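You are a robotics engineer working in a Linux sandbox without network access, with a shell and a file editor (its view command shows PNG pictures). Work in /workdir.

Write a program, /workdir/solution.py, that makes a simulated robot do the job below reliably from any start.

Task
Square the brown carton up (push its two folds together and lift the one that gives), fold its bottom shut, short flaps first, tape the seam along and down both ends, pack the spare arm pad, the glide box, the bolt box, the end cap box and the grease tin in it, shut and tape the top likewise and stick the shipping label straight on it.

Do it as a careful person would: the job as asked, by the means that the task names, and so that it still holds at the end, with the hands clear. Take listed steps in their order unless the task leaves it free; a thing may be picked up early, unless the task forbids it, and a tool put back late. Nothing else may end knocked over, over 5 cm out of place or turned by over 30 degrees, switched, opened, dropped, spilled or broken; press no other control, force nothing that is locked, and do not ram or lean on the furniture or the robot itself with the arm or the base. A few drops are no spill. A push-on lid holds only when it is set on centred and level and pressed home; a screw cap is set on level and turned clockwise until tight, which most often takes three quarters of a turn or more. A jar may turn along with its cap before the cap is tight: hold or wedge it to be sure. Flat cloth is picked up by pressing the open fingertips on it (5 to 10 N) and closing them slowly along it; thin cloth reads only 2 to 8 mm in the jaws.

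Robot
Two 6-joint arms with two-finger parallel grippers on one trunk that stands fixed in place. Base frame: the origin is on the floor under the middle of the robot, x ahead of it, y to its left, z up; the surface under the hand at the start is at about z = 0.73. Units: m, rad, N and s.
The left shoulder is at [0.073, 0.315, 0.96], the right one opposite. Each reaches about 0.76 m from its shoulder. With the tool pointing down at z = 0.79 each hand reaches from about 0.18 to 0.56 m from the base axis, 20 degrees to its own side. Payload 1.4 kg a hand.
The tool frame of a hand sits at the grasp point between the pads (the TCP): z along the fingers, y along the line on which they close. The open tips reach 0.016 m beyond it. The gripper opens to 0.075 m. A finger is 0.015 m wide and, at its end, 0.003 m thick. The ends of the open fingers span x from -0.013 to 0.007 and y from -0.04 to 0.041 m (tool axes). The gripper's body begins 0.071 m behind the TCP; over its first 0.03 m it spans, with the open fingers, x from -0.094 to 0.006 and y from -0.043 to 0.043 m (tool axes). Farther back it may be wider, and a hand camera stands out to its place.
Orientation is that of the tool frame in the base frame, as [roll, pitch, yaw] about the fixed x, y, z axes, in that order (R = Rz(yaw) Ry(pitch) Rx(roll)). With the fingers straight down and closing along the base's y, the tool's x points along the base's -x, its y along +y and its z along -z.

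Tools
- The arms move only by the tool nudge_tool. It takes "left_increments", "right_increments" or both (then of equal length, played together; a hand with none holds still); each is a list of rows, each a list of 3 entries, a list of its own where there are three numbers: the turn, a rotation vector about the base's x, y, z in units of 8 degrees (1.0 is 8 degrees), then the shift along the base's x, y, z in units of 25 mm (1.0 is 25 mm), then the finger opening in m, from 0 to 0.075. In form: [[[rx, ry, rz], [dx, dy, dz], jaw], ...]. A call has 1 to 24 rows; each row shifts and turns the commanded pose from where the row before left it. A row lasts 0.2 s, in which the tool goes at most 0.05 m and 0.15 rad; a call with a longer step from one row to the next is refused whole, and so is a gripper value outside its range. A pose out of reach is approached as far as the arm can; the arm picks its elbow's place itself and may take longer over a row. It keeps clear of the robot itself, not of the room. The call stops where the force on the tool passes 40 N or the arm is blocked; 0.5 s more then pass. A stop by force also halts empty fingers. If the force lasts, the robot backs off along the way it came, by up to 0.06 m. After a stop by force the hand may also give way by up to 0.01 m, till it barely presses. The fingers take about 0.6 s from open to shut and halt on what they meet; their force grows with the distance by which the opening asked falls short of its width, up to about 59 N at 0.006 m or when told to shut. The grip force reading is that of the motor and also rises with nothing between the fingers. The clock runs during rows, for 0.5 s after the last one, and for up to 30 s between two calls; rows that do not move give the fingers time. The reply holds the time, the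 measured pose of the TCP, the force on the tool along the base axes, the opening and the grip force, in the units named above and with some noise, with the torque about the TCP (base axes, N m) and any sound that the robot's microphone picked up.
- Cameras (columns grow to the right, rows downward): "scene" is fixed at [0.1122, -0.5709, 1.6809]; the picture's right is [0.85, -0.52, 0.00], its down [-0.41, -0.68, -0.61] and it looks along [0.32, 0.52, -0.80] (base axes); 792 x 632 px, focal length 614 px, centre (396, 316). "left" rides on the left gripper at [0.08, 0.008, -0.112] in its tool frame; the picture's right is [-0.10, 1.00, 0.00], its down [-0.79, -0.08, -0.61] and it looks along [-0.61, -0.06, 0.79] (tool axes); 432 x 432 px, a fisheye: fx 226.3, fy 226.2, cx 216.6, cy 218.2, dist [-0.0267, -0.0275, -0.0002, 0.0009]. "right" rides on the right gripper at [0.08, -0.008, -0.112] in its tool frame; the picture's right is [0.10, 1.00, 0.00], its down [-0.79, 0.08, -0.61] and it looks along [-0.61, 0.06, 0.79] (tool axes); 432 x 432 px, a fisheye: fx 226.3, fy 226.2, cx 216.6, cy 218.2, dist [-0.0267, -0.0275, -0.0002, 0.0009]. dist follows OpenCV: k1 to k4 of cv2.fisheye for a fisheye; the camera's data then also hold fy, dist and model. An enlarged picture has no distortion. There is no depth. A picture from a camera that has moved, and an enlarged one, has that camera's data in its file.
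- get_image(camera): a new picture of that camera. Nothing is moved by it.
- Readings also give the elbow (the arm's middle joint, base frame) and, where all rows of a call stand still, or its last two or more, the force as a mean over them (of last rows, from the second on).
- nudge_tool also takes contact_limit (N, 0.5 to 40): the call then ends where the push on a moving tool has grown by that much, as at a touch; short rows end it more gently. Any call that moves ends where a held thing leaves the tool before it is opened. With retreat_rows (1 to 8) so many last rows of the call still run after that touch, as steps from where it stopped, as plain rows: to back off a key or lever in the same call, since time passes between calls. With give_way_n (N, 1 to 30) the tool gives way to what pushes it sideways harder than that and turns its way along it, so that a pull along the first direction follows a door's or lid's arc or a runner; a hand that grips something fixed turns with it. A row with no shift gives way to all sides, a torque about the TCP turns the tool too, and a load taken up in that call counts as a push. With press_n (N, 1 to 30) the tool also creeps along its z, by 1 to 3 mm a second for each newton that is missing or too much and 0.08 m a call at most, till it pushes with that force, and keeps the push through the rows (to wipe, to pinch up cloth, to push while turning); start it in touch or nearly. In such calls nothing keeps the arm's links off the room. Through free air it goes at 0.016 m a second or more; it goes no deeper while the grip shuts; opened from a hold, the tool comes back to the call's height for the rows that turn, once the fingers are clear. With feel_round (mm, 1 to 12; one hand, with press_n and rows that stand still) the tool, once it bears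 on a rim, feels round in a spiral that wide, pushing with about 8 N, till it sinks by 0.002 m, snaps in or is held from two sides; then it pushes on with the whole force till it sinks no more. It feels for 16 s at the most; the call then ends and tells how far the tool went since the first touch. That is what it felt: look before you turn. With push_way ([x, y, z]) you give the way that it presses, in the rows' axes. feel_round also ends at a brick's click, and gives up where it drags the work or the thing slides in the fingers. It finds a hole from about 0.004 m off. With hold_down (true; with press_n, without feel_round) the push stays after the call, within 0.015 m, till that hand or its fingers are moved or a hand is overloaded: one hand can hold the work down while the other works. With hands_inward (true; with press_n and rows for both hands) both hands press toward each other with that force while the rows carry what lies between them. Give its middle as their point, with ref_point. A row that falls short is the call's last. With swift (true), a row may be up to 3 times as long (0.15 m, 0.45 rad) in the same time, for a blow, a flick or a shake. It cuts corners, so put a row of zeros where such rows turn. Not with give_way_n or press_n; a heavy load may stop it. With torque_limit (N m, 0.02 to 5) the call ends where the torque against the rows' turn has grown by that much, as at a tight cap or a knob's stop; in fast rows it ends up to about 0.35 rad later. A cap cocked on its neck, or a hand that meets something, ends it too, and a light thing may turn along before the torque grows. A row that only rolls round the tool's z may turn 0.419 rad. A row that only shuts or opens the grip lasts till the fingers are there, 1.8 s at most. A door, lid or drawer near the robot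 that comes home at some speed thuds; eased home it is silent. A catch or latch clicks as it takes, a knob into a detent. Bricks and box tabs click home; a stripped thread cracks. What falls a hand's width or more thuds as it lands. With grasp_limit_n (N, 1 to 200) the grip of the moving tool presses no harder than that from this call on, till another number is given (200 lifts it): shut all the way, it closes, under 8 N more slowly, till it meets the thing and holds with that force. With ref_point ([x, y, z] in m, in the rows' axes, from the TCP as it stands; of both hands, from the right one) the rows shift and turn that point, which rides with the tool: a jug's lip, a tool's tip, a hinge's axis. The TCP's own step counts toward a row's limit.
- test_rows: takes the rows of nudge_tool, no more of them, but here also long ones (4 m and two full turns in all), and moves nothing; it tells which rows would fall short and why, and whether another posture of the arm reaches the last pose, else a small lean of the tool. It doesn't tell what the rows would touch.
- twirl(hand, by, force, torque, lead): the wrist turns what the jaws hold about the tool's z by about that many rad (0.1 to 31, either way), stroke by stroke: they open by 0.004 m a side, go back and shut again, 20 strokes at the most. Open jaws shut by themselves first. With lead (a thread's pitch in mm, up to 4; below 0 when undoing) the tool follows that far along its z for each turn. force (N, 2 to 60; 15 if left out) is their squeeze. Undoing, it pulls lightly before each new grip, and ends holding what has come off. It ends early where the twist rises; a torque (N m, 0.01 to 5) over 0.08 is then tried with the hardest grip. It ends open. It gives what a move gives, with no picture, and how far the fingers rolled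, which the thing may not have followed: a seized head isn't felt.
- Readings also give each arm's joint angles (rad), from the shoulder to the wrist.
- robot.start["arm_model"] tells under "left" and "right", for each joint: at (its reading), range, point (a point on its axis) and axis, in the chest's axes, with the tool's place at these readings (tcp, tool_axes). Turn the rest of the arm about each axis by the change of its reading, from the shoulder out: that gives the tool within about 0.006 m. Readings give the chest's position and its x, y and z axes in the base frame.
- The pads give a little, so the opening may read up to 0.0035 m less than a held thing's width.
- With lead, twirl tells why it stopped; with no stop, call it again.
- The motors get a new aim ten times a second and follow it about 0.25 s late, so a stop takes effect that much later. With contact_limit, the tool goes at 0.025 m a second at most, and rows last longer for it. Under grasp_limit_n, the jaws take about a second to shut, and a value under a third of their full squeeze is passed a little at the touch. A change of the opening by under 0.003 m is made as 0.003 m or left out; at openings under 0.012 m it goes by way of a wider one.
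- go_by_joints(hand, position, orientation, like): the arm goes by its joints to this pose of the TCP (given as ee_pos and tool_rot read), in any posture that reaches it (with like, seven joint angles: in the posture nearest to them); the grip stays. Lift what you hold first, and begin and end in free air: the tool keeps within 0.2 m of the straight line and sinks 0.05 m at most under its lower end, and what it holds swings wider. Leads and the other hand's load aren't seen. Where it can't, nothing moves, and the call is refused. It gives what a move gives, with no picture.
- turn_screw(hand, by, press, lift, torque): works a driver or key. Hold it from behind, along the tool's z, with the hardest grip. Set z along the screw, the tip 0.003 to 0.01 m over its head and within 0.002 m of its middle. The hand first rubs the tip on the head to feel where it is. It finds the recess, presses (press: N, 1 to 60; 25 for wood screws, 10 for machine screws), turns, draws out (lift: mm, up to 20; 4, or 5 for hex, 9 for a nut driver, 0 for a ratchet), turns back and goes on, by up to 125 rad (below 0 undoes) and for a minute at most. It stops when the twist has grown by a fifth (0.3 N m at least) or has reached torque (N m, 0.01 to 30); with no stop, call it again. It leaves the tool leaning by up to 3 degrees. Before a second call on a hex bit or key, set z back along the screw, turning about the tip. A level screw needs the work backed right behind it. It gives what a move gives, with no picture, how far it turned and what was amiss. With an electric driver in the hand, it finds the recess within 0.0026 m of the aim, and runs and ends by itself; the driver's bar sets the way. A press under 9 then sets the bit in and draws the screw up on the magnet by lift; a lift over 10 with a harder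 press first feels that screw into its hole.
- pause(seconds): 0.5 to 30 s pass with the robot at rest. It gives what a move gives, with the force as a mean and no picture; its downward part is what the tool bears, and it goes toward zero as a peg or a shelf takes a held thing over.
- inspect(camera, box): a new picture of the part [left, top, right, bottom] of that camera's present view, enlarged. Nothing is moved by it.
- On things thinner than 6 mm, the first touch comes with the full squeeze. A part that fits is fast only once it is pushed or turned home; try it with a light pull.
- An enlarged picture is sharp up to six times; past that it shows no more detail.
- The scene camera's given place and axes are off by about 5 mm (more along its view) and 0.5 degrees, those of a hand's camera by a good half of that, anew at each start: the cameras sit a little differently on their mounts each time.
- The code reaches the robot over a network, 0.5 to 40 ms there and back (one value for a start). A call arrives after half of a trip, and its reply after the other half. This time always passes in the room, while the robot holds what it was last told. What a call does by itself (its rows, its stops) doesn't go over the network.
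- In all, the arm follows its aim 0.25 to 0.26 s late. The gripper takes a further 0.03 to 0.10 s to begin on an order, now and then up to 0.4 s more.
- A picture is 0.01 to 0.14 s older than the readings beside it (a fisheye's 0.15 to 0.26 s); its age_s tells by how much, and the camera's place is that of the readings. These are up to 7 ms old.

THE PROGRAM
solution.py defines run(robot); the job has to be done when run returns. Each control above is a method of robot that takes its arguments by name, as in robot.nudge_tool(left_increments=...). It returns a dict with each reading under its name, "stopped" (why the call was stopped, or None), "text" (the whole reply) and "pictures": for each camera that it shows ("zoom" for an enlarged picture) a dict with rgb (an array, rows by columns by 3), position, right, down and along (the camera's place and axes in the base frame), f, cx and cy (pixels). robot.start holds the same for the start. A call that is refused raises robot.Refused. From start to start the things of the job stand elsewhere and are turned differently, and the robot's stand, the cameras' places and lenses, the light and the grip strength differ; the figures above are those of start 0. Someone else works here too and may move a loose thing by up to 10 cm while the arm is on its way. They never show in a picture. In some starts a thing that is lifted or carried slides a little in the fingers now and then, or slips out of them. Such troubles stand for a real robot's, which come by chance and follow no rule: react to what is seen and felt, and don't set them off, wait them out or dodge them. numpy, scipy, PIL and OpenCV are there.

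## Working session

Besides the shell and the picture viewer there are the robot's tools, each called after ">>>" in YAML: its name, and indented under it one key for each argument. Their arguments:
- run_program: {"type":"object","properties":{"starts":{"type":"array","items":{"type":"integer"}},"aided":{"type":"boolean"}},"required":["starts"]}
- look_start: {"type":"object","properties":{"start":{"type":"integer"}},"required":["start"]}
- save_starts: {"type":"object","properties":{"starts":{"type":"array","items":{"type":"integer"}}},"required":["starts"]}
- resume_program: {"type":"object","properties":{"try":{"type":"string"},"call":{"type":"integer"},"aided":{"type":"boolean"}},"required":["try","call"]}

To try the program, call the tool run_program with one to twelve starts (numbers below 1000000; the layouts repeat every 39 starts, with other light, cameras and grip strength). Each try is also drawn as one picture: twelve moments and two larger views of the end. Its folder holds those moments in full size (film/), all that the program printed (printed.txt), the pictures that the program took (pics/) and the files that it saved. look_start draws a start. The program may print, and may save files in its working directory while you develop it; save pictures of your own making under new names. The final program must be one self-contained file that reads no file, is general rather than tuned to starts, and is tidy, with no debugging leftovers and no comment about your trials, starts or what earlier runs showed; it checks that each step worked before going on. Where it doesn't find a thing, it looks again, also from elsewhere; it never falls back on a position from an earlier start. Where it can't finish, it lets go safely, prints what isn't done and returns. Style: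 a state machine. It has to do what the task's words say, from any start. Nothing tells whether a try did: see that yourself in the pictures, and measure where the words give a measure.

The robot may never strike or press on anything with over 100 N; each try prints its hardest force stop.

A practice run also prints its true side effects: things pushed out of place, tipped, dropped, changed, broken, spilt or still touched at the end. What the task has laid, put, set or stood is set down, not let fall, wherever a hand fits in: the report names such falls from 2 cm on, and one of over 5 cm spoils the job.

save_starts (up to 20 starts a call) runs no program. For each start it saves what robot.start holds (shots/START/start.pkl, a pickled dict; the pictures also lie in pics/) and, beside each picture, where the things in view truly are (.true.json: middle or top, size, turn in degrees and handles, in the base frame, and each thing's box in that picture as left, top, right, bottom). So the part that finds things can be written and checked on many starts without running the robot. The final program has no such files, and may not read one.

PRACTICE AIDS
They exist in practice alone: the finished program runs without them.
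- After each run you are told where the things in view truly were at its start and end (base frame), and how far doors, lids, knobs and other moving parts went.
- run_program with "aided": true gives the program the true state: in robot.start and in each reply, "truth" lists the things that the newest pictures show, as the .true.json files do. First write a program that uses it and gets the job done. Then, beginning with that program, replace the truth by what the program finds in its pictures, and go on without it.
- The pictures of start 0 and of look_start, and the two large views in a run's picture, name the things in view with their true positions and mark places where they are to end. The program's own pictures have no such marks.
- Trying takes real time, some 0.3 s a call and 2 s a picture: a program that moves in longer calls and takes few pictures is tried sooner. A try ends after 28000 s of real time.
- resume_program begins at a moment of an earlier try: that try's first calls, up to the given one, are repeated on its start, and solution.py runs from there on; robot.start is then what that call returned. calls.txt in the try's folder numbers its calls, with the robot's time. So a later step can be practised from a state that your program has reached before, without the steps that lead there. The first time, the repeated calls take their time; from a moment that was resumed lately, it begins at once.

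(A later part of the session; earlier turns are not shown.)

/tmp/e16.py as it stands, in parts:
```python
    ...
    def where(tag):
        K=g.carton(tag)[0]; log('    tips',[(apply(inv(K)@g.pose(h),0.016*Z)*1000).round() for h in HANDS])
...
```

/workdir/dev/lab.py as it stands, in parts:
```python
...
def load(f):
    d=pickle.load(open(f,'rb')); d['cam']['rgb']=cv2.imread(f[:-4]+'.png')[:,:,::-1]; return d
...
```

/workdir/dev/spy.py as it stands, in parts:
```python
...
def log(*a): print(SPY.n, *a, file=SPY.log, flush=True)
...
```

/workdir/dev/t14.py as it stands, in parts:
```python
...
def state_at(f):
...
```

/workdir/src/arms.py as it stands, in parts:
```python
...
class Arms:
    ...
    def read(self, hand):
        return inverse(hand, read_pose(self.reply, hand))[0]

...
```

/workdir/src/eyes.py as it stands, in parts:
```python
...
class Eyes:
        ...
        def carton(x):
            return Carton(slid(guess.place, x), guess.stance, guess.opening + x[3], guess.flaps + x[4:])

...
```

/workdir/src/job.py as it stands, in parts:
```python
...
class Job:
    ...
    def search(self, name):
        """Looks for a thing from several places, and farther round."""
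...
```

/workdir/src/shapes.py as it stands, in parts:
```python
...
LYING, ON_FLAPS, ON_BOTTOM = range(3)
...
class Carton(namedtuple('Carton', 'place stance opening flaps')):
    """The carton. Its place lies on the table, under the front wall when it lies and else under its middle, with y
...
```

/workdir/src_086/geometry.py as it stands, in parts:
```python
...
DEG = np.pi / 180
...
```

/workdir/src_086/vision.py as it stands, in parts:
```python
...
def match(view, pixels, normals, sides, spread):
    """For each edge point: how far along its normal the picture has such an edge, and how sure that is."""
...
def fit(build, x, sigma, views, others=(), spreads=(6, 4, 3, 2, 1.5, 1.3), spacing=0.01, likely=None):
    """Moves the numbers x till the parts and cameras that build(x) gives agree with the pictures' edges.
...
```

```bash
cd /workdir; cat src/vision.py | cut -c1-200; sed -n '/^class Carton/,$p;/^def wall_frames/,/^$/p' src/shapes.py
```

```text
# ---------------------------------------------------------------- seeing

# Each colour against the table's grey: log(red / green), log(blue / green), log(green), how far each may stray,
# and how much it counts when it is darker than that.
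COLOURS = np.array([[0, 0, 0], [0.18, -0.265, -0.3], [0.11, -0.225, 0.0], [0.41, -0.66, -0.5], [0.9, -0.11, -0.85],
                    [-0.29, 0.3, -0.5], [-0.55, -0.45, -0.5], [0, 0.01, -0.95], [0, 0.02, 0.25]])
STRAY = np.array([[0.07, 0.08, 0.8], [0.06, 0.08, 0.6], [0.05, 0.07, 0.25], [0.14, 0.2, 0.6], [0.28, 0.14, 0.7],
                  [0.15, 0.15, 0.6], [0.25, 0.2, 0.6], [0.07, 0.08, 0.33], [0.05, 0.06, 0.22]])
SHADE = vec(1, 0.7, 0.6, 0.7, 0.7, 0.7, 0.7, 0.15, 0.7)


def cast(parts, origin, rays):
    """Distance, colour and face normal of what each ray meets first; the table lies behind everything."""
    distance = np.where(rays[:, 2] < -0.01, (TABLE - origin[2]) / np.minimum(rays[:, 2], -0.01), 9.0)
    colour, normal = np.full(len(rays), GREY), np.tile(Z, (len(rays), 1))
    for part in parts:
        R = part.pose[:3, :3]
        o, d = (origin - part.pose[:3, 3]) @ R, rays @ R + 1e-12
        near, far = -o / d - part.half / np.abs(d), -o / d + part.half / np.abs(d)
        if part.disc:
            a, b = d[:, 0] ** 2 + d[:, 1] ** 2, d[:, :2] @ o[:2]
            root = b * b - a * (o[:2] @ o[:2] - part.half[0] ** 2)
            chord = np.where(root > 0, np.sqrt(np.abs(root)), -1.0)
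            near[:, :2], far[:, :2] = ((-b - chord) / a)[:, None], ((-b + chord) / a)[:, None]
        t = near.max(1)
        hit = (t < far.min(1)) & (t > 0) & (t < distance)
        distance[hit], colour[hit], normal[hit] = t[hit], part.colour, R.T[near[hit].argmax(1)]
    return distance, colour, normal


def edge_points(part, spacing):
    """Points along a part's edges, and the edges' directions there, in the part's frame."""
    h, points, ways = part.half, [], []
    if part.disc:
        a = np.arange(0, 2 * np.pi, min(0.4, spacing / h[0]))
        for z in (-h[2], h[2]):
            points.append(np.column_stack([h[0] * np.cos(a), h[0] * np.sin(a), 0 * a + z]))
            ways.append(np.column_stack([-np.sin(a), np.cos(a), 0 * a]))
    for i in () if part.disc else np.nonzero(h > 0.004)[0]:
        n = max(2, int(2 * h[i] / spacing))
        for s, t in ((1, 1), (1, -1), (-1, 1), (-1, -1)):
            points.append(np.roll(np.column_stack([(np.arange(n) + 0.5) * 2 / n - 1, [s] * n, [t] * n]), i, 1) * h)
            ways.append(np.tile(np.eye(3)[i], (n, 1)))
    return np.vstack(points), np.vstack(ways)


class View:
    """One picture: its camera, its colours, and where the robot hides the scene."""

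    def __init__(self, picture, pose=None):
        told = frame(np.column_stack([picture[k] for k in ('right', 'down', 'along')]), picture['position'])
        self.pose = told if pose is None else pose
        self.focal = vec(picture['f'], picture.get('fy', picture['f']))
        self.centre = vec(picture['cx'], picture['cy'])
        self.bulge = picture['dist'] if picture.get('model') == 'fisheye' else None
        logs = np.log(cv2.GaussianBlur(picture['rgb'].astype(np.float32), (0, 0), 0.6) + 8)
        self.tints = np.dstack([logs[..., 0] - logs[..., 1], logs[..., 2] - logs[..., 1], logs[..., 1]])
        self.shares, self.trust = [], 1.0
        self.free = np.zeros(logs.shape[:2], np.uint8)
        self.free[2:-2, 2:-2] = 1
        if self.bulge is not None:
            v, u = np.indices(self.free.shape)
            self.free[np.hypot(u - self.centre[0], v - self.centre[1]) > 0.98 * self.focal[0]] = 0

    def bent(self, angle):
        k, square = self.bulge, angle * angle
        return 1 + square * (k[0] + square * (k[1] + square * (k[2] + square * k[3])))

    def project(self, points, pose=None):
        pose = self.pose if pose is None else pose
        p = (np.atleast_2d(points) - pose[:3, 3]) @ pose[:3, :3]
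        if self.bulge is None:
            return self.centre + self.focal * p[..., :2] / np.maximum(p[..., 2:], 1e-3)
        r = np.hypot(p[..., :1], p[..., 1:2]) + 1e-12
        angle = np.minimum(np.arctan2(r, p[..., 2:]), 1.4)
        return self.centre + self.focal * p[..., :2] * (angle * self.bent(angle) / r)

    def rays(self, pixels, pose=None):
        pose = self.pose if pose is None else pose
        p = (np.atleast_2d(pixels) - self.centre) / self.focal
        r = np.hypot(p[:, :1], p[:, 1:]) + 1e-12
        angle = np.arctan(r)
        for _ in range(0 if self.bulge is None else 6):
            angle = np.minimum(r / self.bent(angle), 1.4)
        return np.hstack([p / r * np.sin(angle), np.cos(angle)]) @ pose[:3, :3].T

    def hide(self, points):
        """Masks what lies behind a convex piece of the robot."""
        if ((points - self.pose[:3, 3]) @ self.pose[:3, 2]).min() > 0.005:
            hull = cv2.convexHull(np.clip(self.project(points), -5000, 5000).astype(np.int32))
            cv2.fillConvexPoly(self.free, hull, 0)

    def hide_balls(self, balls, margin):
        ring = np.exp(1j * np.arange(10) * np.pi / 5)[:, None]
        for ball in balls:
            axes = tool(ball[:3], ball[:3] - self.pose[:3, 3], self.pose[:3, 0])
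            self.hide(ball[:3] + (ball[3] + margin) * (ring.real * axes[:3, 0] + ring.imag * axes[:3, 1]))

    def sample(self, pixels, layer=None):
        """Colours at pixels given in a table of any shape, and whether the scene shows there."""
        layer = self.tints if layer is None else layer
        count = pixels.size // 2
        at = np.resize(pixels.astype(np.float32), (count // 1024 + 1, 1024, 2))
        values = cv2.remap(layer, at, None, cv2.INTER_LINEAR).reshape(-1, *layer.shape[2:])[:count]
        free = cv2.remap(self.free, at, None, cv2.INTER_NEAREST).ravel()[:count]
        return values.reshape(pixels.shape[:-1] + layer.shape[2:]), free.reshape(pixels.shape[:-1]) > 0

    def table_grey(self):
        """The commonest colour on the table's top."""
        spots = np.stack(np.meshgrid(np.arange(0.27, 0.75, 0.01), np.arange(-0.6, 0.6, 0.01), [TABLE]), -1)
        tints, free = self.sample(self.project(spots.reshape(-1, 3)))
        tints = tints[free & (tints[:, 2] > 4.2)]
        mode = np.zeros(3)
        for width in (0.15, 0.1, 0.06, 0.04, 0.03, 0.03):
            weight = np.exp(-((tints - mode)[:, :2] ** 2).sum(1) / (2 * width ** 2)) + 1e-12
            mode = weight @ tints / weight.sum()
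        return mode.astype(np.float32)

    def share(self, colour):
        """A picture of how clearly each pixel has this colour and no other."""
        if not self.shares:
            like = [likeness(self.tints, c).astype(np.float32) for c in range(len(COLOURS))]
            self.shares = [one * one / (sum(like) + 0.05) for one in like]
        return self.shares[colour]


def likeness(tints, colour):
    """How like a colour (or one colour for each row) these balanced tints are, from 0 to 1."""
    off = (tints - COLOURS[colour]) / STRAY[colour]
    off[..., 2] *= np.where(off[..., 2] < 0, SHADE[colour], 1)
    return np.exp(-(off ** 2).sum(-1) / 2)


def linear(tints):
    """Tints as amounts of light, which mix evenly across an edge; brightness counts less than hue."""
    return np.exp(tints[..., 2:]) * np.concatenate([np.exp(tints[..., :2]) - 1, 0 * tints[..., 2:] + 0.25], -1)


class Outline:
    """The edges of some parts that show from a place, with the colours that belong on their two sides."""

    def __init__(self, origin, focal, parts, others, spacing):
        found = [edge_points(part, spacing) for part in parts]
        self.owner = np.concatenate([np.full(len(points), i) for i, (points, _) in enumerate(found)])
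        self.local, ways = (np.vstack(column) for column in zip(*found))
        self.ways = np.einsum('nij,nj->ni', np.array([part.pose[:3, :3] for part in parts])[self.owner], ways)
        rays = self.points(parts) - origin
        distance = np.linalg.norm(rays, axis=1)
        rays /= distance[:, None]
        self.across = np.cross(rays, self.ways)
        self.across /= np.linalg.norm(self.across, axis=1)[:, None] + 1e-9
        fan = np.vstack([rays + pixels / focal * self.across for pixels in (0, -1.6, 1.6)])
        depth, colour, face = (a.reshape(3, -1, *a.shape[1:]) for a in cast(parts + others, origin, fan))
        self.sides = colour[1:].T
        crease = np.abs((face[1] * face[2]).sum(1)) < 0.9
        leap = np.abs(depth[1] - depth[2]) > 0.12 * distance
        self.keep((depth[0] > distance - 0.0015) & ((colour[1] != colour[2]) | crease | leap))

    def keep(self, chosen):
        for name in ('owner', 'local', 'ways', 'across', 'sides'):
            setattr(self, name, getattr(self, name)[chosen])

    def points(self, parts):
        poses = np.array([part.pose for part in parts])[self.owner]
        return np.einsum('nij,nj->ni', poses[:, :3, :3], self.local) + poses[:, :3, 3]

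    def lay_on(self, view, pose, parts):
        """Keeps what the picture can show, and gives its pixels and their normals."""
        self.keep(view.sample(view.project(self.points(parts), pose))[1])
        points = self.points(parts)
        pixels = view.project(points, pose)
        along = view.project(points + 0.002 * self.ways, pose) - pixels
        return pixels, along[:, ::-1] * [-1, 1] / (np.linalg.norm(along, axis=1)[:, None] + 1e-9)


def match(view, pixels, normals, sides, spread):
    """For each edge point: how far along its normal the picture has such an edge, and how sure that is."""
    reach = int(2.5 * spread) + 1
    steps = np.arange(-reach - 3, reach + 4.0)
    tints, free = view.sample(pixels[:, None] + steps[:, None] * normals[:, None])
    before, after = (tints[:, :-6] + tints[:, 1:-5]) / 2, (tints[:, 6:] + tints[:, 5:-1]) / 2
    fits = likeness(before, sides[:, :1]) * likeness(after, sides[:, 1:])
    contrast = linear(COLOURS[sides[:, 1]]) - linear(COLOURS[sides[:, 0]])
    size, values = (contrast ** 2).sum(1)[:, None], linear(tints)
    slope = np.where(size > 0, ((values[:, 2:] - values[:, :-2]) @ contrast[:, :, None])[..., 0] / (size + 1e-9),
                     2.5 * np.abs(tints[:, 2:, 2] - tints[:, :-2, 2]))
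    low, middle, high = slope[:, 1:-3], slope[:, 2:-2], slope[:, 3:-1]
    peak = (middle >= low) & (middle > high) & free[:, :-6] & free[:, 6:]
    offsets = steps[3:-3] + (high - low) / np.maximum(2 * (2 * middle - low - high), 1e-6) * peak
    score = peak * np.sqrt(fits) * np.clip(middle / 0.25, 0, 1) ** 2 * np.exp(-offsets ** 2 / (2 * spread ** 2))
    best = np.arange(len(score)), score.argmax(1)
    return offsets[best], score[best] / (score.sum(1) + 0.08)


def nudged(pose, x):
    """A pose shifted by x[:3] and turned by x[3:], both along its own axes."""
    return pose @ frame(rot(x[3:]), x[:3])


def fit(build, x, sigma, views, others=(), spreads=(6, 4, 3, 2, 1.5, 1.3), spacing=0.01, likely=None):
    """Moves the numbers x till the parts and cameras that build(x) gives agree with the pictures' edges.

    Returns them, and the share of the outline that was met."""
    likely, x, sigma = (np.array(a, float) for a in (x if likely is None else likely, x, sigma))
    for spread in spreads:
        parts, poses = build(x)
        tried = [build(x + 1e-3 * step) for step in np.diag(sigma)]
        rows = []
        for i, view in enumerate(views):
            outline = Outline(poses[i][:3, 3], view.focal[0], parts, list(others), spacing)
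            pixels, normals = outline.lay_on(view, poses[i], parts)
            slopes = [((view.project(outline.points(p), c[i]) - pixels) * normals).sum(1) * 1e3 for p, c in tried]
            rows.append(np.column_stack([*slopes, *match(view, pixels, normals, outline.sides, spread), np.full(len(pixels), view.trust)]))
        rows = np.vstack(rows)
        slopes, (offset, sure, trust) = rows[:, :-3], rows[:, -3:].T
        step = np.zeros(len(x))
        for width in (2 * spread, spread, 0.6 * spread, 0.6 * spread):
            weight = trust * sure / (1 + ((offset - slopes @ step) / width) ** 2) ** 2 / (1 + spread) ** 2
            firmness = (slopes.T * weight) @ slopes + np.eye(len(x))
            step = np.linalg.solve(firmness, slopes.T @ (weight * offset) - (x - likely) / sigma)
        x = x + step * sigma
    met = (sure > 0.4) & (np.abs(offset - slopes @ step) < 1.15 * spreads[-1])
    return x, met.sum() / (len(met) + 5)


def colour_scores(parts, centre, views, moves, blur):
    """For each move (x, y, yaw about the centre): how well the moved parts lie over their colours, up to about 0.7."""
    def after(some, points):
        flat = np.exp(1j * some[:, 2:]) * (points[:, 0] + 1j * points[:, 1]) + some[:, :1] + 1j * some[:, 1:2]
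        return centre + np.stack([flat.real, flat.imag, 0 * flat.real + points[:, 2]], -1)

    total, count = np.zeros(len(moves)), 1e-9
    spacing = max(np.linalg.norm(part.half) for part in parts) / 7
    for view in views:
        outline = Outline(view.pose[:3, 3], view.focal[0], parts, [], spacing)
        pixels = blur * view.focal[0] / np.linalg.norm(centre - view.pose[:3, 3])
        for colour in {part.colour for part in parts}:
            inward = (outline.sides == colour) @ [-1, 1]
            points = (outline.points(parts) - centre)[inward != 0]
            step = (blur * inward[:, None] * outline.across)[inward != 0]
            layer = cv2.GaussianBlur(view.share(colour), (0, 0), 0.6 * pixels)
            for some in np.array_split(np.arange(len(moves)), len(moves) // 200 + 1):
                (inner, shows), (outer, also) = (view.sample(view.project(after(moves[some], p)), layer)
                                                 for p in (points + step, points - step))
                total[some] += ((inner - outer) * (shows & also)).sum(1)
            count += len(points)
    return total / count


def search(parts, centre, views, reach, swing):
    """The move on the table, within reach and swing, that lays the parts best over their colours, and its score."""
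    size = max(np.linalg.norm((part.pose[:3, 3] - centre)[:2]) + np.linalg.norm(part.half[:2]) for part in parts)
    best, spans = np.zeros(3), vec(reach, reach, swing)
    for step in (0.015, 0.005):
        steps = vec(step, step, min(0.3, 1.3 * step / size))
        axes = [np.linspace(-span, span, 2 * int(np.ceil(span / s)) + 1) for span, s in zip(spans, steps)]
        moves = best + np.stack(np.meshgrid(*axes), -1).reshape(-1, 3)
        scores = colour_scores(parts, centre, views, moves, 0.003 + 0.5 * step)
        best, spans = moves[scores.argmax()], np.minimum(steps, spans)
    return best, scores.max()
def wall_frames(opening):
    """The frames of the front, left, back and right wall: x along the tube, y along the wall, z inward.

class Carton(namedtuple('Carton', 'place stance opening flaps')):
    """The carton. Its place lies on the table, under the front wall when it lies and else under its middle, with y
    along the long walls. The flaps' angles are those of the end that faces the robot or faces up."""

    def middle(self):
        if self.stance == LYING:
            return self.place @ shift(0, 0, CARD / 2) @ inv(wall_frames(self.opening)[0])
        height = CREASES[0] + (FLAP if self.stance == ON_FLAPS else CARD / 2)
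        return self.place @ shift(0, 0, height) @ turn(np.pi / 2 * Y)

    def centre(self):
        """The standing carton's middle, with z up."""
        return raised(self.place, self.middle()[2, 3] - TABLE)

    def parts(self):
        parts, far_end = [], np.pi / 2 if self.stance == ON_BOTTOM else 0.0
        for i, wall in enumerate(wall_frames(self.opening)):
            span, crease = (LENGTH, WIDTH)[i % 2], CREASES[i % 2]
            parts.append(box(wall, (2 * crease, span, CARD), BROWN))
            for end, angle in ((-1, self.flaps[i]), (1, far_end)):
                hinge = wall @ shift(end * crease * X) @ turn(-end * angle * Y)
                parts.append(box(hinge @ shift(end * FLAP / 2 * X), (FLAP, span - SLOT, CARD), BROWN))
        return placed(self.middle(), parts)


def clearance(balls, parts):
    """The least gap between any of the balls and any of the parts."""
    if not parts:
        return 1.0
    poses, half = np.array([part.pose for part in parts]), np.array([part.half for part in parts])
    local = np.einsum('pji,pbj->pbi', poses[:, :3, :3], balls[:, :3] - poses[:, None, :3, 3])
    beyond = np.abs(local) - half[:, None]
    discs = np.array([part.disc for part in parts])
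    beyond[discs, :, 0] = np.hypot(local[discs, :, 0], local[discs, :, 1]) - half[discs, :1]
    beyond[discs, :, 1] = -1
    return (np.linalg.norm(np.maximum(beyond, 0), axis=2) + np.minimum(beyond.max(2), 0) - balls[:, 3]).min()
```

```bash
cd /workdir; for r in runs/091_start* runs/086_start* runs/085_start*; do echo -n "$(basename $r): "; grep -E "^[0-9]+ +(bend|held T)|leant" $r/log.txt | sed -E 's/T\[.*(bot [^ ]+ top [^ ]+|bot [^ ]+).*F.*/\1/; s/^[0-9]+ +//' | awk '/^bend/{s=s" "$2"/"$3} /leant/{s=s" LEANT"} /^held/{print_s=s; printf "%s => %s %s %s | ", s, $2,$3,$5; s=""}'; echo; done | cut -c1-250
```

```text
091_start39:  147/146 151/152 => bot -1/154/-2/150 0/0/-0/-0 |  148/142 152/141 152/144 150/146 => bot 90/90/90/90 -1/141/0/154 | 
091_start40:  148/148 => bot -1/149/-2/148 1/0/0/-0 |  144/144 150/146 150/146 150/147 => bot 90/90/90/90 -1/141/0/153 | 
091_start41:  151/147 => bot -2/156/-2/144 1/1/0/-0 |  147/145 151/147 151/147 => bot 90/90/90/90 -1/141/-0/154 | 
091_start45:  150/142 152/152 => bot 1/154/-0/153 1/0/0/-0 |  147/145 152/146 152/146 152/145 => bot 90/90/90/90 -1/141/-1/155 | 
091_start48:  147/148 => bot -1/152/-2/145 0/0/0/0 |  152/143 152/144 152/144 152/145 => bot 90/90/90/90 -1/141/-1/152 | 
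091_start52:  151/144 151/152 => bot -1/151/-2/151 1/-0/0/-0 |  151/147 151/148 => bot 90/90/90/90 -1/141/-1/149 | 
091_start57:  147/150 150/150 => bot -2/154/-2/145 1/-0/0/0 |  148/143 152/148 => bot 90/90/90/90 -1/141/0/154 | 
091_start58:  146/149 151/152 => bot -1/154/-2/147 1/0/0/-0 |  146/143 152/145 152/144 LEANT 145/160 LEANT => bot 90/90/90/90 -2/137/-0/152 | 
086_start11:  148/146 152/150 => bot -2/154/-2/152 1/-0/0/-0 |  147/142 151/143 151/143 151/143 => bot 90/90/90/90 -0/141/-2/154 | 
086_start4:  151/150 => bot -2/150/-2/153 1/0/0/-0 |  148/143 151/143 152/143 148/147 => bot 90/90/90/90 -1/141/-2/154 | 
086_start42:  145/147 148/151 => bot -1/154/-2/146 1/0/0/0 |  146/145 153/146 153/147 153/147 => bot 90/90/90/90 -1/141/-2/154 | 
086_start49:  145/148 148/151 => bot -2/153/-2/147 1/-0/0/0 | 
086_start51:  150/142 150/155 => bot -2/151/-2/158 1/0/0/0 |  146/145 151/146 151/146 151/146 => bot 90/90/90/90 -2/141/-0/154 | 
086_start55:  148/150 => bot -2/152/-2/146 1/0/0/-0 |  151/146 151/147 151/151 => bot 90/90/90/90 -2/141/-2/154 | 
086_start7:  147/144 153/152 => bot -1/151/-2/156 1/0/0/-0 |  147/144 152/145 151/146 152/146 => bot 90/90/90/90 -1/141/-2/154 | 
086_start8:  150/144 151/153 => bot -2/154/-2/152 1/0/0/-0 |  149/143 149/144 154/145 154/145 => bot 90/90/90/90 -1/141/-1/154 | 
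085_start11:  146/148 152/150 => bot -2/155/-2/151 1/-0/0/-0 | 
085_start12:  151/149 => bot -1/152/-2/150 1/0/0/-0 | 
085_start14:  152/148 => bot -2/154/-2/146 0/0/0/0 | 
085_start17:  145/148 147/152 => bot -1/153/-2/148 1/0/0/-0 |  144/144 152/145 152/144 152/145 => bot 90/90/90/90 -2/141/-2/154 | 
085_start3:  146/150 152/151 => bot -1/155/-2/149 1/0/0/-0 | 
085_start4:  150/146 152/151 => bot -2/147/-1/160 1/-0/0/-0 | 
085_start5:  150/145 152/151 => bot -2/153/-2/151 1/0/0/-0 |  150/145 150/146 152/146 153/147 => bot 90/90/90/90 -1/141/-2/154 | 
085_start8:  146/144 152/152 => bot -1/155/-1/150 1/0/0/0 |  141/145 153/146 153/147 => bot 90/90/90/90 -2/141/0/154 | 
```

```bash
cd /workdir; cat dev/t14.py; sed -n '/^def note/,/^def peek/p' dev/spy.py | cut -c1-220; ls runs/091_start58 | head -8; ls runs/091_start58/n05*; grep -B1 -E "== (fold_long|tape) " runs/091_start39/log.txt | cut -c1-200
```

```text
exec(open('/workdir/dev/lab.py').read())
def note(tag,met=None,**k): METS.append(np.round(met,2))
def state_at(f):
  R=os.path.dirname(f)+'/'; n=int(R.split('start')[1][:-1]); d=pickle.load(open(f,'rb')); st=d['state']
  j=Job(Fake(n%39 if n%39<20 else 0)); E=j.eyes; E.__dict__.update(st['eyes']); E.carton=Carton(*st['carton'])
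  for h in HANDS: j.arms[h].__dict__.update(st['arms'][h]); j.arms[h].held=st['held'][h] and Held(*st['held'][h])
  js=[(g,json.load(open(g))) for g in sorted(glob.glob(R+'pics/*.json')) if 'true' not in g]; V=[]
  cs=[int(l.split()[0]) for l in open(R+'calls.txt') if l.split()[0].isdigit() and l.split()[3] in('get_image','inspect')]; ns=sorted(int(os.path.basename(g).split('_')[0]) for g,_ in js); PICNO=dict(zip(cs[::-1],ns[::-1]))
  for cam,call,meta,reply in d['views']:
    g=min(js,key=lambda g:1e-7*abs(int(os.path.basename(g[0]).split('_')[0])-PICNO.get(call,0))+np.abs(np.subtract(g[1]['position'],meta['position'])).sum()+abs(g[1]['f']-meta['f'])+abs(g[1]['cx']-meta['cx'])+abs(g[1]['age_s']-meta['age_s']))[0]
    rgb=cv2.imread(g[:-5]+'.png')[:,:,::-1]; j.arms.reply=dict(reply); V.append(E.view_of(cam,dict(meta,rgb=rgb))); V[-1].rgb=rgb
  return j,V,st
if __name__=='__main__':
 for f in sorted(glob.glob('/workdir/runs/0[67][1689]*/n*_carton.pkl'))[int(sys.argv[1])::2]:
  st=pickle.load(open(f,'rb'))['state']; c=Carton(*st['carton'])
  if c.stance!=ON_FLAPS or c.flaps[1]<1 or len(pickle.load(open(f,'rb'))['views'])<3 or st['held']['right']: continue
  j,V,st=state_at(f); METS=[]; t=time.time(); long=c.flaps[0]>0.15 or c.flaps[2]>0.15
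  if long: j.eyes.carton=c._replace(flaps=vec(50,90,50,90)*DEG)
  a=j.eyes.find_flaps(V,[0,2] if long else [1,3],(10,30,50) if long else (10,50,90))
  print(f[14:-11],'LS'[1-long],(j.eyes.carton.flaps/DEG).round(),'true',[round(st['box'][2].get((w,-1),-99)) for w in WALLS],*METS,'%.1fs'%(time.time()-t),flush=True)
def note(tag, views=None, carton=None, thing=None, **kw):
    text = ' '.join(k + ' ' + fmt(v) for k, v in kw.items())
    if tag == 'survey' and SPY.box:
        E = SPY.job.eyes; SPY.gauge = E.carton.middle() @ inv(SPY.box[0]); SPY.gauge = slid(np.eye(4), (*SPY.gauge[:2, 3], heading(SPY.gauge)))
        text += ' gauge ' + off(E.carton.middle(), SPY.box[0]); P = _true_poses(SPY.truth.values())
        text += ''.join(' | %s %.0f %.0f %.0f' % (n[:5], *((E.things[n] - SPY.gauge @ P[n])[:2, 3] * 1000), 0 if 'tin' in n else ((heading(E.things[n]) - heading(SPY.gauge @ P[n])) / DEG + 90) % 180 - 90) for n in P)
    if carton:
        M = carton.middle(); text += ' at %.3f %.3f %.0f open %.0f flaps %s' % (*carton.place[:2, 3], heading(carton.place) / DEG, carton.opening / DEG, '/'.join('%.0f' % a for a in carton.flaps / DEG))
        if SPY.box:
            K = SPY.gauge @ SPY.box[0]; text += ' err %s %.1f ' % (fmt((M - K)[:3, 3] * 1000), ((np.arctan2(M[1, 1], M[0, 1]) - np.arctan2(K[1, 1], K[0, 1])) / DEG + 90) % 180 - 90) + true_text()[true_text().index('tilt'
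    if thing:
        name, pose = thing; P = _true_poses(SPY.truth.values()); text += ' ' + name + ' at %.3f %.3f %.3f %.0f' % (*pose[:3, 3], heading(pose) / DEG) + (' err ' + fmt(off(pose, SPY.gauge @ P[name])) if name in P else '')
    log(tag, text)
    if views:
        pickle.dump(dict(state=state_of(), found=carton and tuple(carton), thing=thing, views=[(v.camera, v.call, v.meta, v.reply) for v in views]), open('n%04d_%s.pkl' % (SPY.n, tag.replace(' ', '_')), 'wb'))
def say(tag, *hands):
    A = SPY.job.arms
    for h in hands or HANDS:
        T, C = A.pose(h), A[h].goal
        log('  ', tag, h[0], 'dp', fmt(((T - C)[:3, 3] * 1000).round().astype(int)), 'F', fmt(A.force(h)), 'jaw %.1f' % (1000 * A.opening(h)))
def peek(tag, radius=0.27):
calls.txt
film
film.png
log.txt
marks.pkl
n0024_survey.pkl
n0026_find.pkl
n0029_find.pkl
runs/091_start58/n0505_find.pkl
runs/091_start58/n0509_carton.pkl
runs/091_start58/n0524_carton.pkl
runs/091_start58/n0529_carton.pkl
runs/091_start58/n0555_carton.pkl
runs/091_start58/n0559_carton.pkl
runs/091_start58/n0585_carton.pkl
runs/091_start58/n0589_carton.pkl
194 carton met [0.60] at 0.429 0.009 54 open 89 flaps 1/90/-2/90 err [-1.3 -0.5 0.8] 0.1 tilt -0 open 87.7 bot -1/101/-1/101 top 0/0/-0/-0
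194 == fold_long t=283
--
224 carton met [0.48] at 0.430 0.017 58 open 88 flaps 53/89/54/90 err [-1.7 2. 0.8] -1.3 tilt 0 open 88.5 bot 53/94/53/92 top -1/0/1/-0
224 == tape t=323
--
593 carton met [0.67] at 0.459 -0.038 50 open 92 flaps 0/91/0/87 err [-0.9 -0.4 0.8] -0.1 tilt 0 open 88.2 bot 90/90/90/90 top -1/86/0/94
593 == fold_long t=835
--
623 carton met [0.64] at 0.458 -0.036 50 open 91 flaps 53/93/54/91 err [-1.2 1.2 0.6] -0.7 tilt -0 open 88.7 bot 90/90/90/90 top 53/88/54/94
623 == tape t=873
```

```bash
cd /workdir; cat > dev/t50.py <<'EOF'
__name__='x'
exec(open('/workdir/dev/t14.py').read())
def scan(E, views, i, angles):
    cameras=[v.pose for v in views]
    def build(x):
        return [E.carton._replace(flaps=np.where(np.arange(4)==i,x,E.carton.flaps)).parts()[3*i+1]], cameras
    parts=E.carton.parts(); others=parts[:3*i+1]+parts[3*i+2:]+E.parts('carton')
    return [fit(build,[a*DEG],[0.1],views,others,(6,4,2.5)) for a in angles]
for R in sys.argv[1:]:
  L=open('/workdir/runs/'+R+'/log.txt').read().split('\n')
  for k,l in enumerate(L):
    m=re.match(r'(\d+) carton met.*bot (\S+)(?: top (\S+))?',l)
    if not m or not re.search(r'== (fold_long|tape) ',L[k+1]): continue
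    f='/workdir/runs/%s/n%04d_carton.pkl'%(R,int(m[1])); j,V,st=state_at(f); d=pickle.load(open(f,'rb')); E=j.eyes; E.carton=Carton(*d['found'])
    true=[float(a) for a in (m[3] if E.carton.stance==ON_BOTTOM and m[3] else m[2]).split('/')]
    t=time.time(); out=[]
    for i in (0,2):
        F=scan(E,V,i,range(-40,71,10)); F.sort(key=lambda p:-p[1]); b=F[0]; other=[p for p in F if abs(p[0]-b[0])>12*DEG][0]
        out.append('true %4.0f was %4.0f got %4.0f %.2f next %4.0f %.2f %s'%(true[i],E.carton.flaps[i]/DEG,b[0][0]/DEG,b[1],other[0][0]/DEG,other[1],'BAD' if abs(b[0][0]/DEG-true[i])>8 else '   '))
    print(R,m[1],' | '.join(out),'%.1fs'%(time.time()-t),flush=True)
EOF
python3 dev/t50.py 091_start58 091_start39 091_start40 091_start41 091_start45 091_start48 > /tmp/a.txt 2>&1 & python3 dev/t50.py 091_start52 091_start57 086_start51 086_start55 086_start7 086_start42 > /tmp/b.txt 2>&1; wait; cat /tmp/a.txt /tmp/b.txt | cut -c1-150
```

```text
091_start58 190 true   -1 was    0 got    0 0.65 next   40 0.42     | true   -1 was   -2 got   -2 0.73 next  -27 0.48     0.8s
091_start58 220 true   53 was   54 got   54 0.72 next   73 0.40     | true   53 was   54 got   54 0.69 next   68 0.50     0.8s
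091_start58 555 true  -19 was   -1 got  -17 0.77 next  -39 0.38     | true   -0 was   -1 got   -1 0.66 next  -18 0.47     0.8s
091_start58 585 true    2 was   54 got    2 0.57 next   55 0.37     | true    9 was   51 got   10 0.66 next   39 0.45     0.7s
091_start58 662 true  -62 was   90 got  -26 0.46 next   47 0.33 BAD | true   43 was   90 got   43 0.74 next   69 0.40     0.5s
091_start58 797 true  -51 was   90 got  -48 0.62 next   51 0.49     | true   53 was   89 got   54 0.87 next  -27 0.56     0.5s
091_start58 908 true  -50 was   84 got  -49 0.76 next   52 0.48     | true   54 was   91 got   57 0.89 next  -28 0.56     0.5s
091_start58 1018 true  -50 was   91 got  -48 0.77 next   51 0.49     | true   54 was   91 got   56 0.87 next  -28 0.56     0.4s
091_start39 194 true   -1 was    1 got    0 0.83 next   49 0.49     | true   -1 was   -2 got   -2 0.70 next   52 0.34     0.7s
091_start39 224 true   53 was   53 got   53 0.48 next   72 0.40     | true   53 was   54 got   54 0.71 next   41 0.52     0.8s
091_start39 593 true   -1 was    0 got    0 0.75 next   41 0.43     | true    0 was    0 got    0 0.77 next   31 0.42     0.7s
091_start39 623 true   53 was   53 got   53 0.77 next   31 0.39     | true   54 was   54 got   54 0.71 next   70 0.57     0.6s
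091_start40 235 true   -1 was    1 got    1 0.47 next   31 0.44     | true   -1 was    1 got    1 0.68 next  -36 0.52     0.8s
091_start40 265 true   53 was   52 got   52 0.77 next   69 0.38     | true   53 was   54 got   54 0.68 next   70 0.46     0.7s
091_start40 632 true   -1 was    0 got    0 0.54 next   71 0.34     | true    0 was    2 got    3 0.67 next  -29 0.55     0.7s
091_start40 662 true   53 was   54 got   52 0.79 next   70 0.30     | true   54 was   51 got   51 0.60 next   70 0.50     0.7s
091_start41 242 true   -2 was    0 got    0 0.82 next   49 0.46     | true   -2 was   -2 got   -2 0.78 next  -29 0.46     0.8s
091_start41 272 true   53 was   54 got   54 0.83 next  -33 0.34     | true   53 was   54 got   54 0.62 next   40 0.43     0.8s
091_start41 337 true   53 was   53 got   53 0.63 next   70 0.54     | true   53 was   56 got   57 0.84 next   30 0.34     0.5s
091_start41 704 true   -1 was    1 got    0 0.78 next   51 0.37     | true   -0 was    0 got   -0 0.78 next  -22 0.50     0.7s
091_start41 734 true   53 was   54 got   53 0.73 next  -30 0.35     | true   53 was   52 got   54 0.67 next   68 0.51     0.7s
091_start45 197 true    1 was    4 got    4 0.78 next   30 0.49     | true   -0 was   -2 got   -2 0.78 next  -21 0.57     0.8s
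091_start45 227 true   53 was   53 got   53 0.65 next   75 0.47     | true   53 was   53 got   53 0.75 next   67 0.50     0.7s
091_start45 334 true   90 was   90 got   42 0.47 next   71 0.45 BAD | true   90 was   91 got   67 0.53 next  -33 0.36 BAD 0.5s
091_start45 716 true   -1 was   -0 got   -0 0.79 next   51 0.31     | true   -1 was   -1 got   -1 0.74 next  -21 0.70     0.7s
091_start45 746 true   53 was   53 got   52 0.80 next   73 0.36     | true   54 was   54 got   53 0.73 next   68 0.52     0.7s
091_start48 197 true   -1 was    2 got    6 0.50 next   52 0.45     | true   -1 was   -3 got   -3 0.54 next  -37 0.44     0.8s
091_start48 227 true   53 was   53 got   53 0.65 next   72 0.47     | true   53 was   53 got   53 0.82 next   68 0.52     0.8s
091_start48 591 true   -1 was    0 got    6 0.51 next   51 0.34     | true   -1 was   -2 got  -32 0.59 next   -2 0.55 BAD 0.7s
091_start48 621 true   53 was   53 got   53 0.80 next   73 0.53     | true   53 was   53 got   53 0.78 next   69 0.53     0.7s
091_start52 211 true   -1 was    0 got    0 0.64 next   38 0.34     | true   -1 was   -0 got   -0 0.58 next  -18 0.57     0.8s
091_start52 241 true   53 was   53 got   53 0.73 next   31 0.32     | true   53 was   54 got   54 0.66 next   69 0.49     0.8s
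091_start52 608 true   -1 was   -0 got   -0 0.75 next   31 0.35     | true   -1 was    1 got    1 0.49 next  -17 0.48     0.7s
091_start52 638 true   53 was   52 got   52 0.77 next  -33 0.38     | true   53 was   53 got   53 0.65 next   72 0.55     0.7s
091_start57 195 true   -1 was    1 got    1 0.69 next   49 0.56     | true   -2 was   -1 got   -3 0.64 next  -40 0.63     0.7s
091_start57 225 true   53 was   54 got   54 0.66 next   31 0.40     | true   53 was   54 got   54 0.61 next   69 0.37     0.7s
091_start57 561 true   -1 was    1 got    1 0.66 next   40 0.45     | true    0 was   -1 got   -2 0.68 next  -40 0.60     0.7s
091_start57 591 true   53 was   54 got   54 0.76 next   42 0.39     | true   54 was   55 got   55 0.64 next   71 0.52     0.6s
086_start51 240 true   -1 was    1 got    1 0.67 next   51 0.55     | true   -2 was   -1 got  -40 0.69 next   -1 0.68 BAD 0.8s
086_start51 270 true   54 was   53 got   54 0.71 next   30 0.48     | true   54 was   55 got   55 0.75 next   42 0.36     0.7s
086_start51 637 true   -2 was   -1 got   -1 0.82 next   40 0.41     | true   -0 was   -1 got  -41 0.66 next   -5 0.60 BAD 0.7s
086_start51 667 true   53 was   54 got   53 0.74 next   31 0.46     | true   53 was   53 got   54 0.83 next   70 0.44     0.7s
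086_start55 189 true   -2 was   -0 got   -0 0.74 next   39 0.50     | true   -2 was   -1 got   -4 0.64 next  -31 0.52     0.7s
086_start55 219 true   53 was   53 got   53 0.72 next   30 0.42     | true   53 was   54 got   54 0.62 next   71 0.42     0.8s
086_start55 620 true   -1 was    0 got    0 0.69 next   60 0.34     | true   -1 was   -2 got  -30 0.72 next  -10 0.63 BAD 0.7s
086_start55 650 true   53 was   54 got   54 0.75 next  -38 0.41     | true   54 was   54 got   53 0.71 next   72 0.48     0.7s
086_start55 761 true   90 was   92 got   54 0.63 next  -41 0.57 BAD | true   90 was   91 got   46 0.66 next  -34 0.55 BAD 0.5s
086_start55 872 true   90 was   92 got   55 0.62 next  -41 0.57 BAD | true   90 was   92 got   46 0.64 next   70 0.56 BAD 0.5s
086_start55 982 true   90 was   92 got   54 0.62 next  -41 0.57 BAD | true   90 was   92 got   46 0.64 next  -32 0.54 BAD 0.5s
086_start55 1093 true   90 was   93 got   54 0.62 next  -40 0.51 BAD | true   90 was   92 got   46 0.63 next   70 0.52 BAD 0.5s
086_start7 189 true   -1 was    1 got    0 0.67 next   59 0.47     | true   -2 was   -1 got  -41 0.57 next   -3 0.53 BAD 0.8s
086_start7 219 true   53 was   54 got   54 0.80 next   28 0.49     | true   53 was   54 got   54 0.72 next   70 0.55     0.8s
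086_start7 283 true   53 was   55 got   28 0.76 next  -44 0.69 BAD | true   53 was   54 got   52 0.88 next   71 0.70     0.6s
086_start7 652 true   -1 was    1 got    1 0.67 next  -42 0.42     | true   -2 was   -1 got  -40 0.56 next  -10 0.46 BAD 0.7s
086_start7 682 true   53 was   55 got   55 0.82 next   39 0.43     | true   54 was   54 got   54 0.69 next   72 0.54     0.7s
086_start42 191 true   -1 was    0 got    0 0.76 next   49 0.48     | true   -1 was   -2 got   -2 0.78 next   51 0.33     0.8s
086_start42 221 true   53 was   54 got   54 0.79 next   73 0.38     | true   53 was   54 got   54 0.80 next   32 0.46     0.8s
086_start42 582 true   -1 was   -0 got   -0 0.85 next   50 0.29     | true   -1 was   -2 got   -2 0.73 next   49 0.42     0.7s
086_start42 612 true   53 was   52 got   52 0.78 next   31 0.40     | true   53 was   54 got   54 0.72 next   70 0.57     0.7s
```

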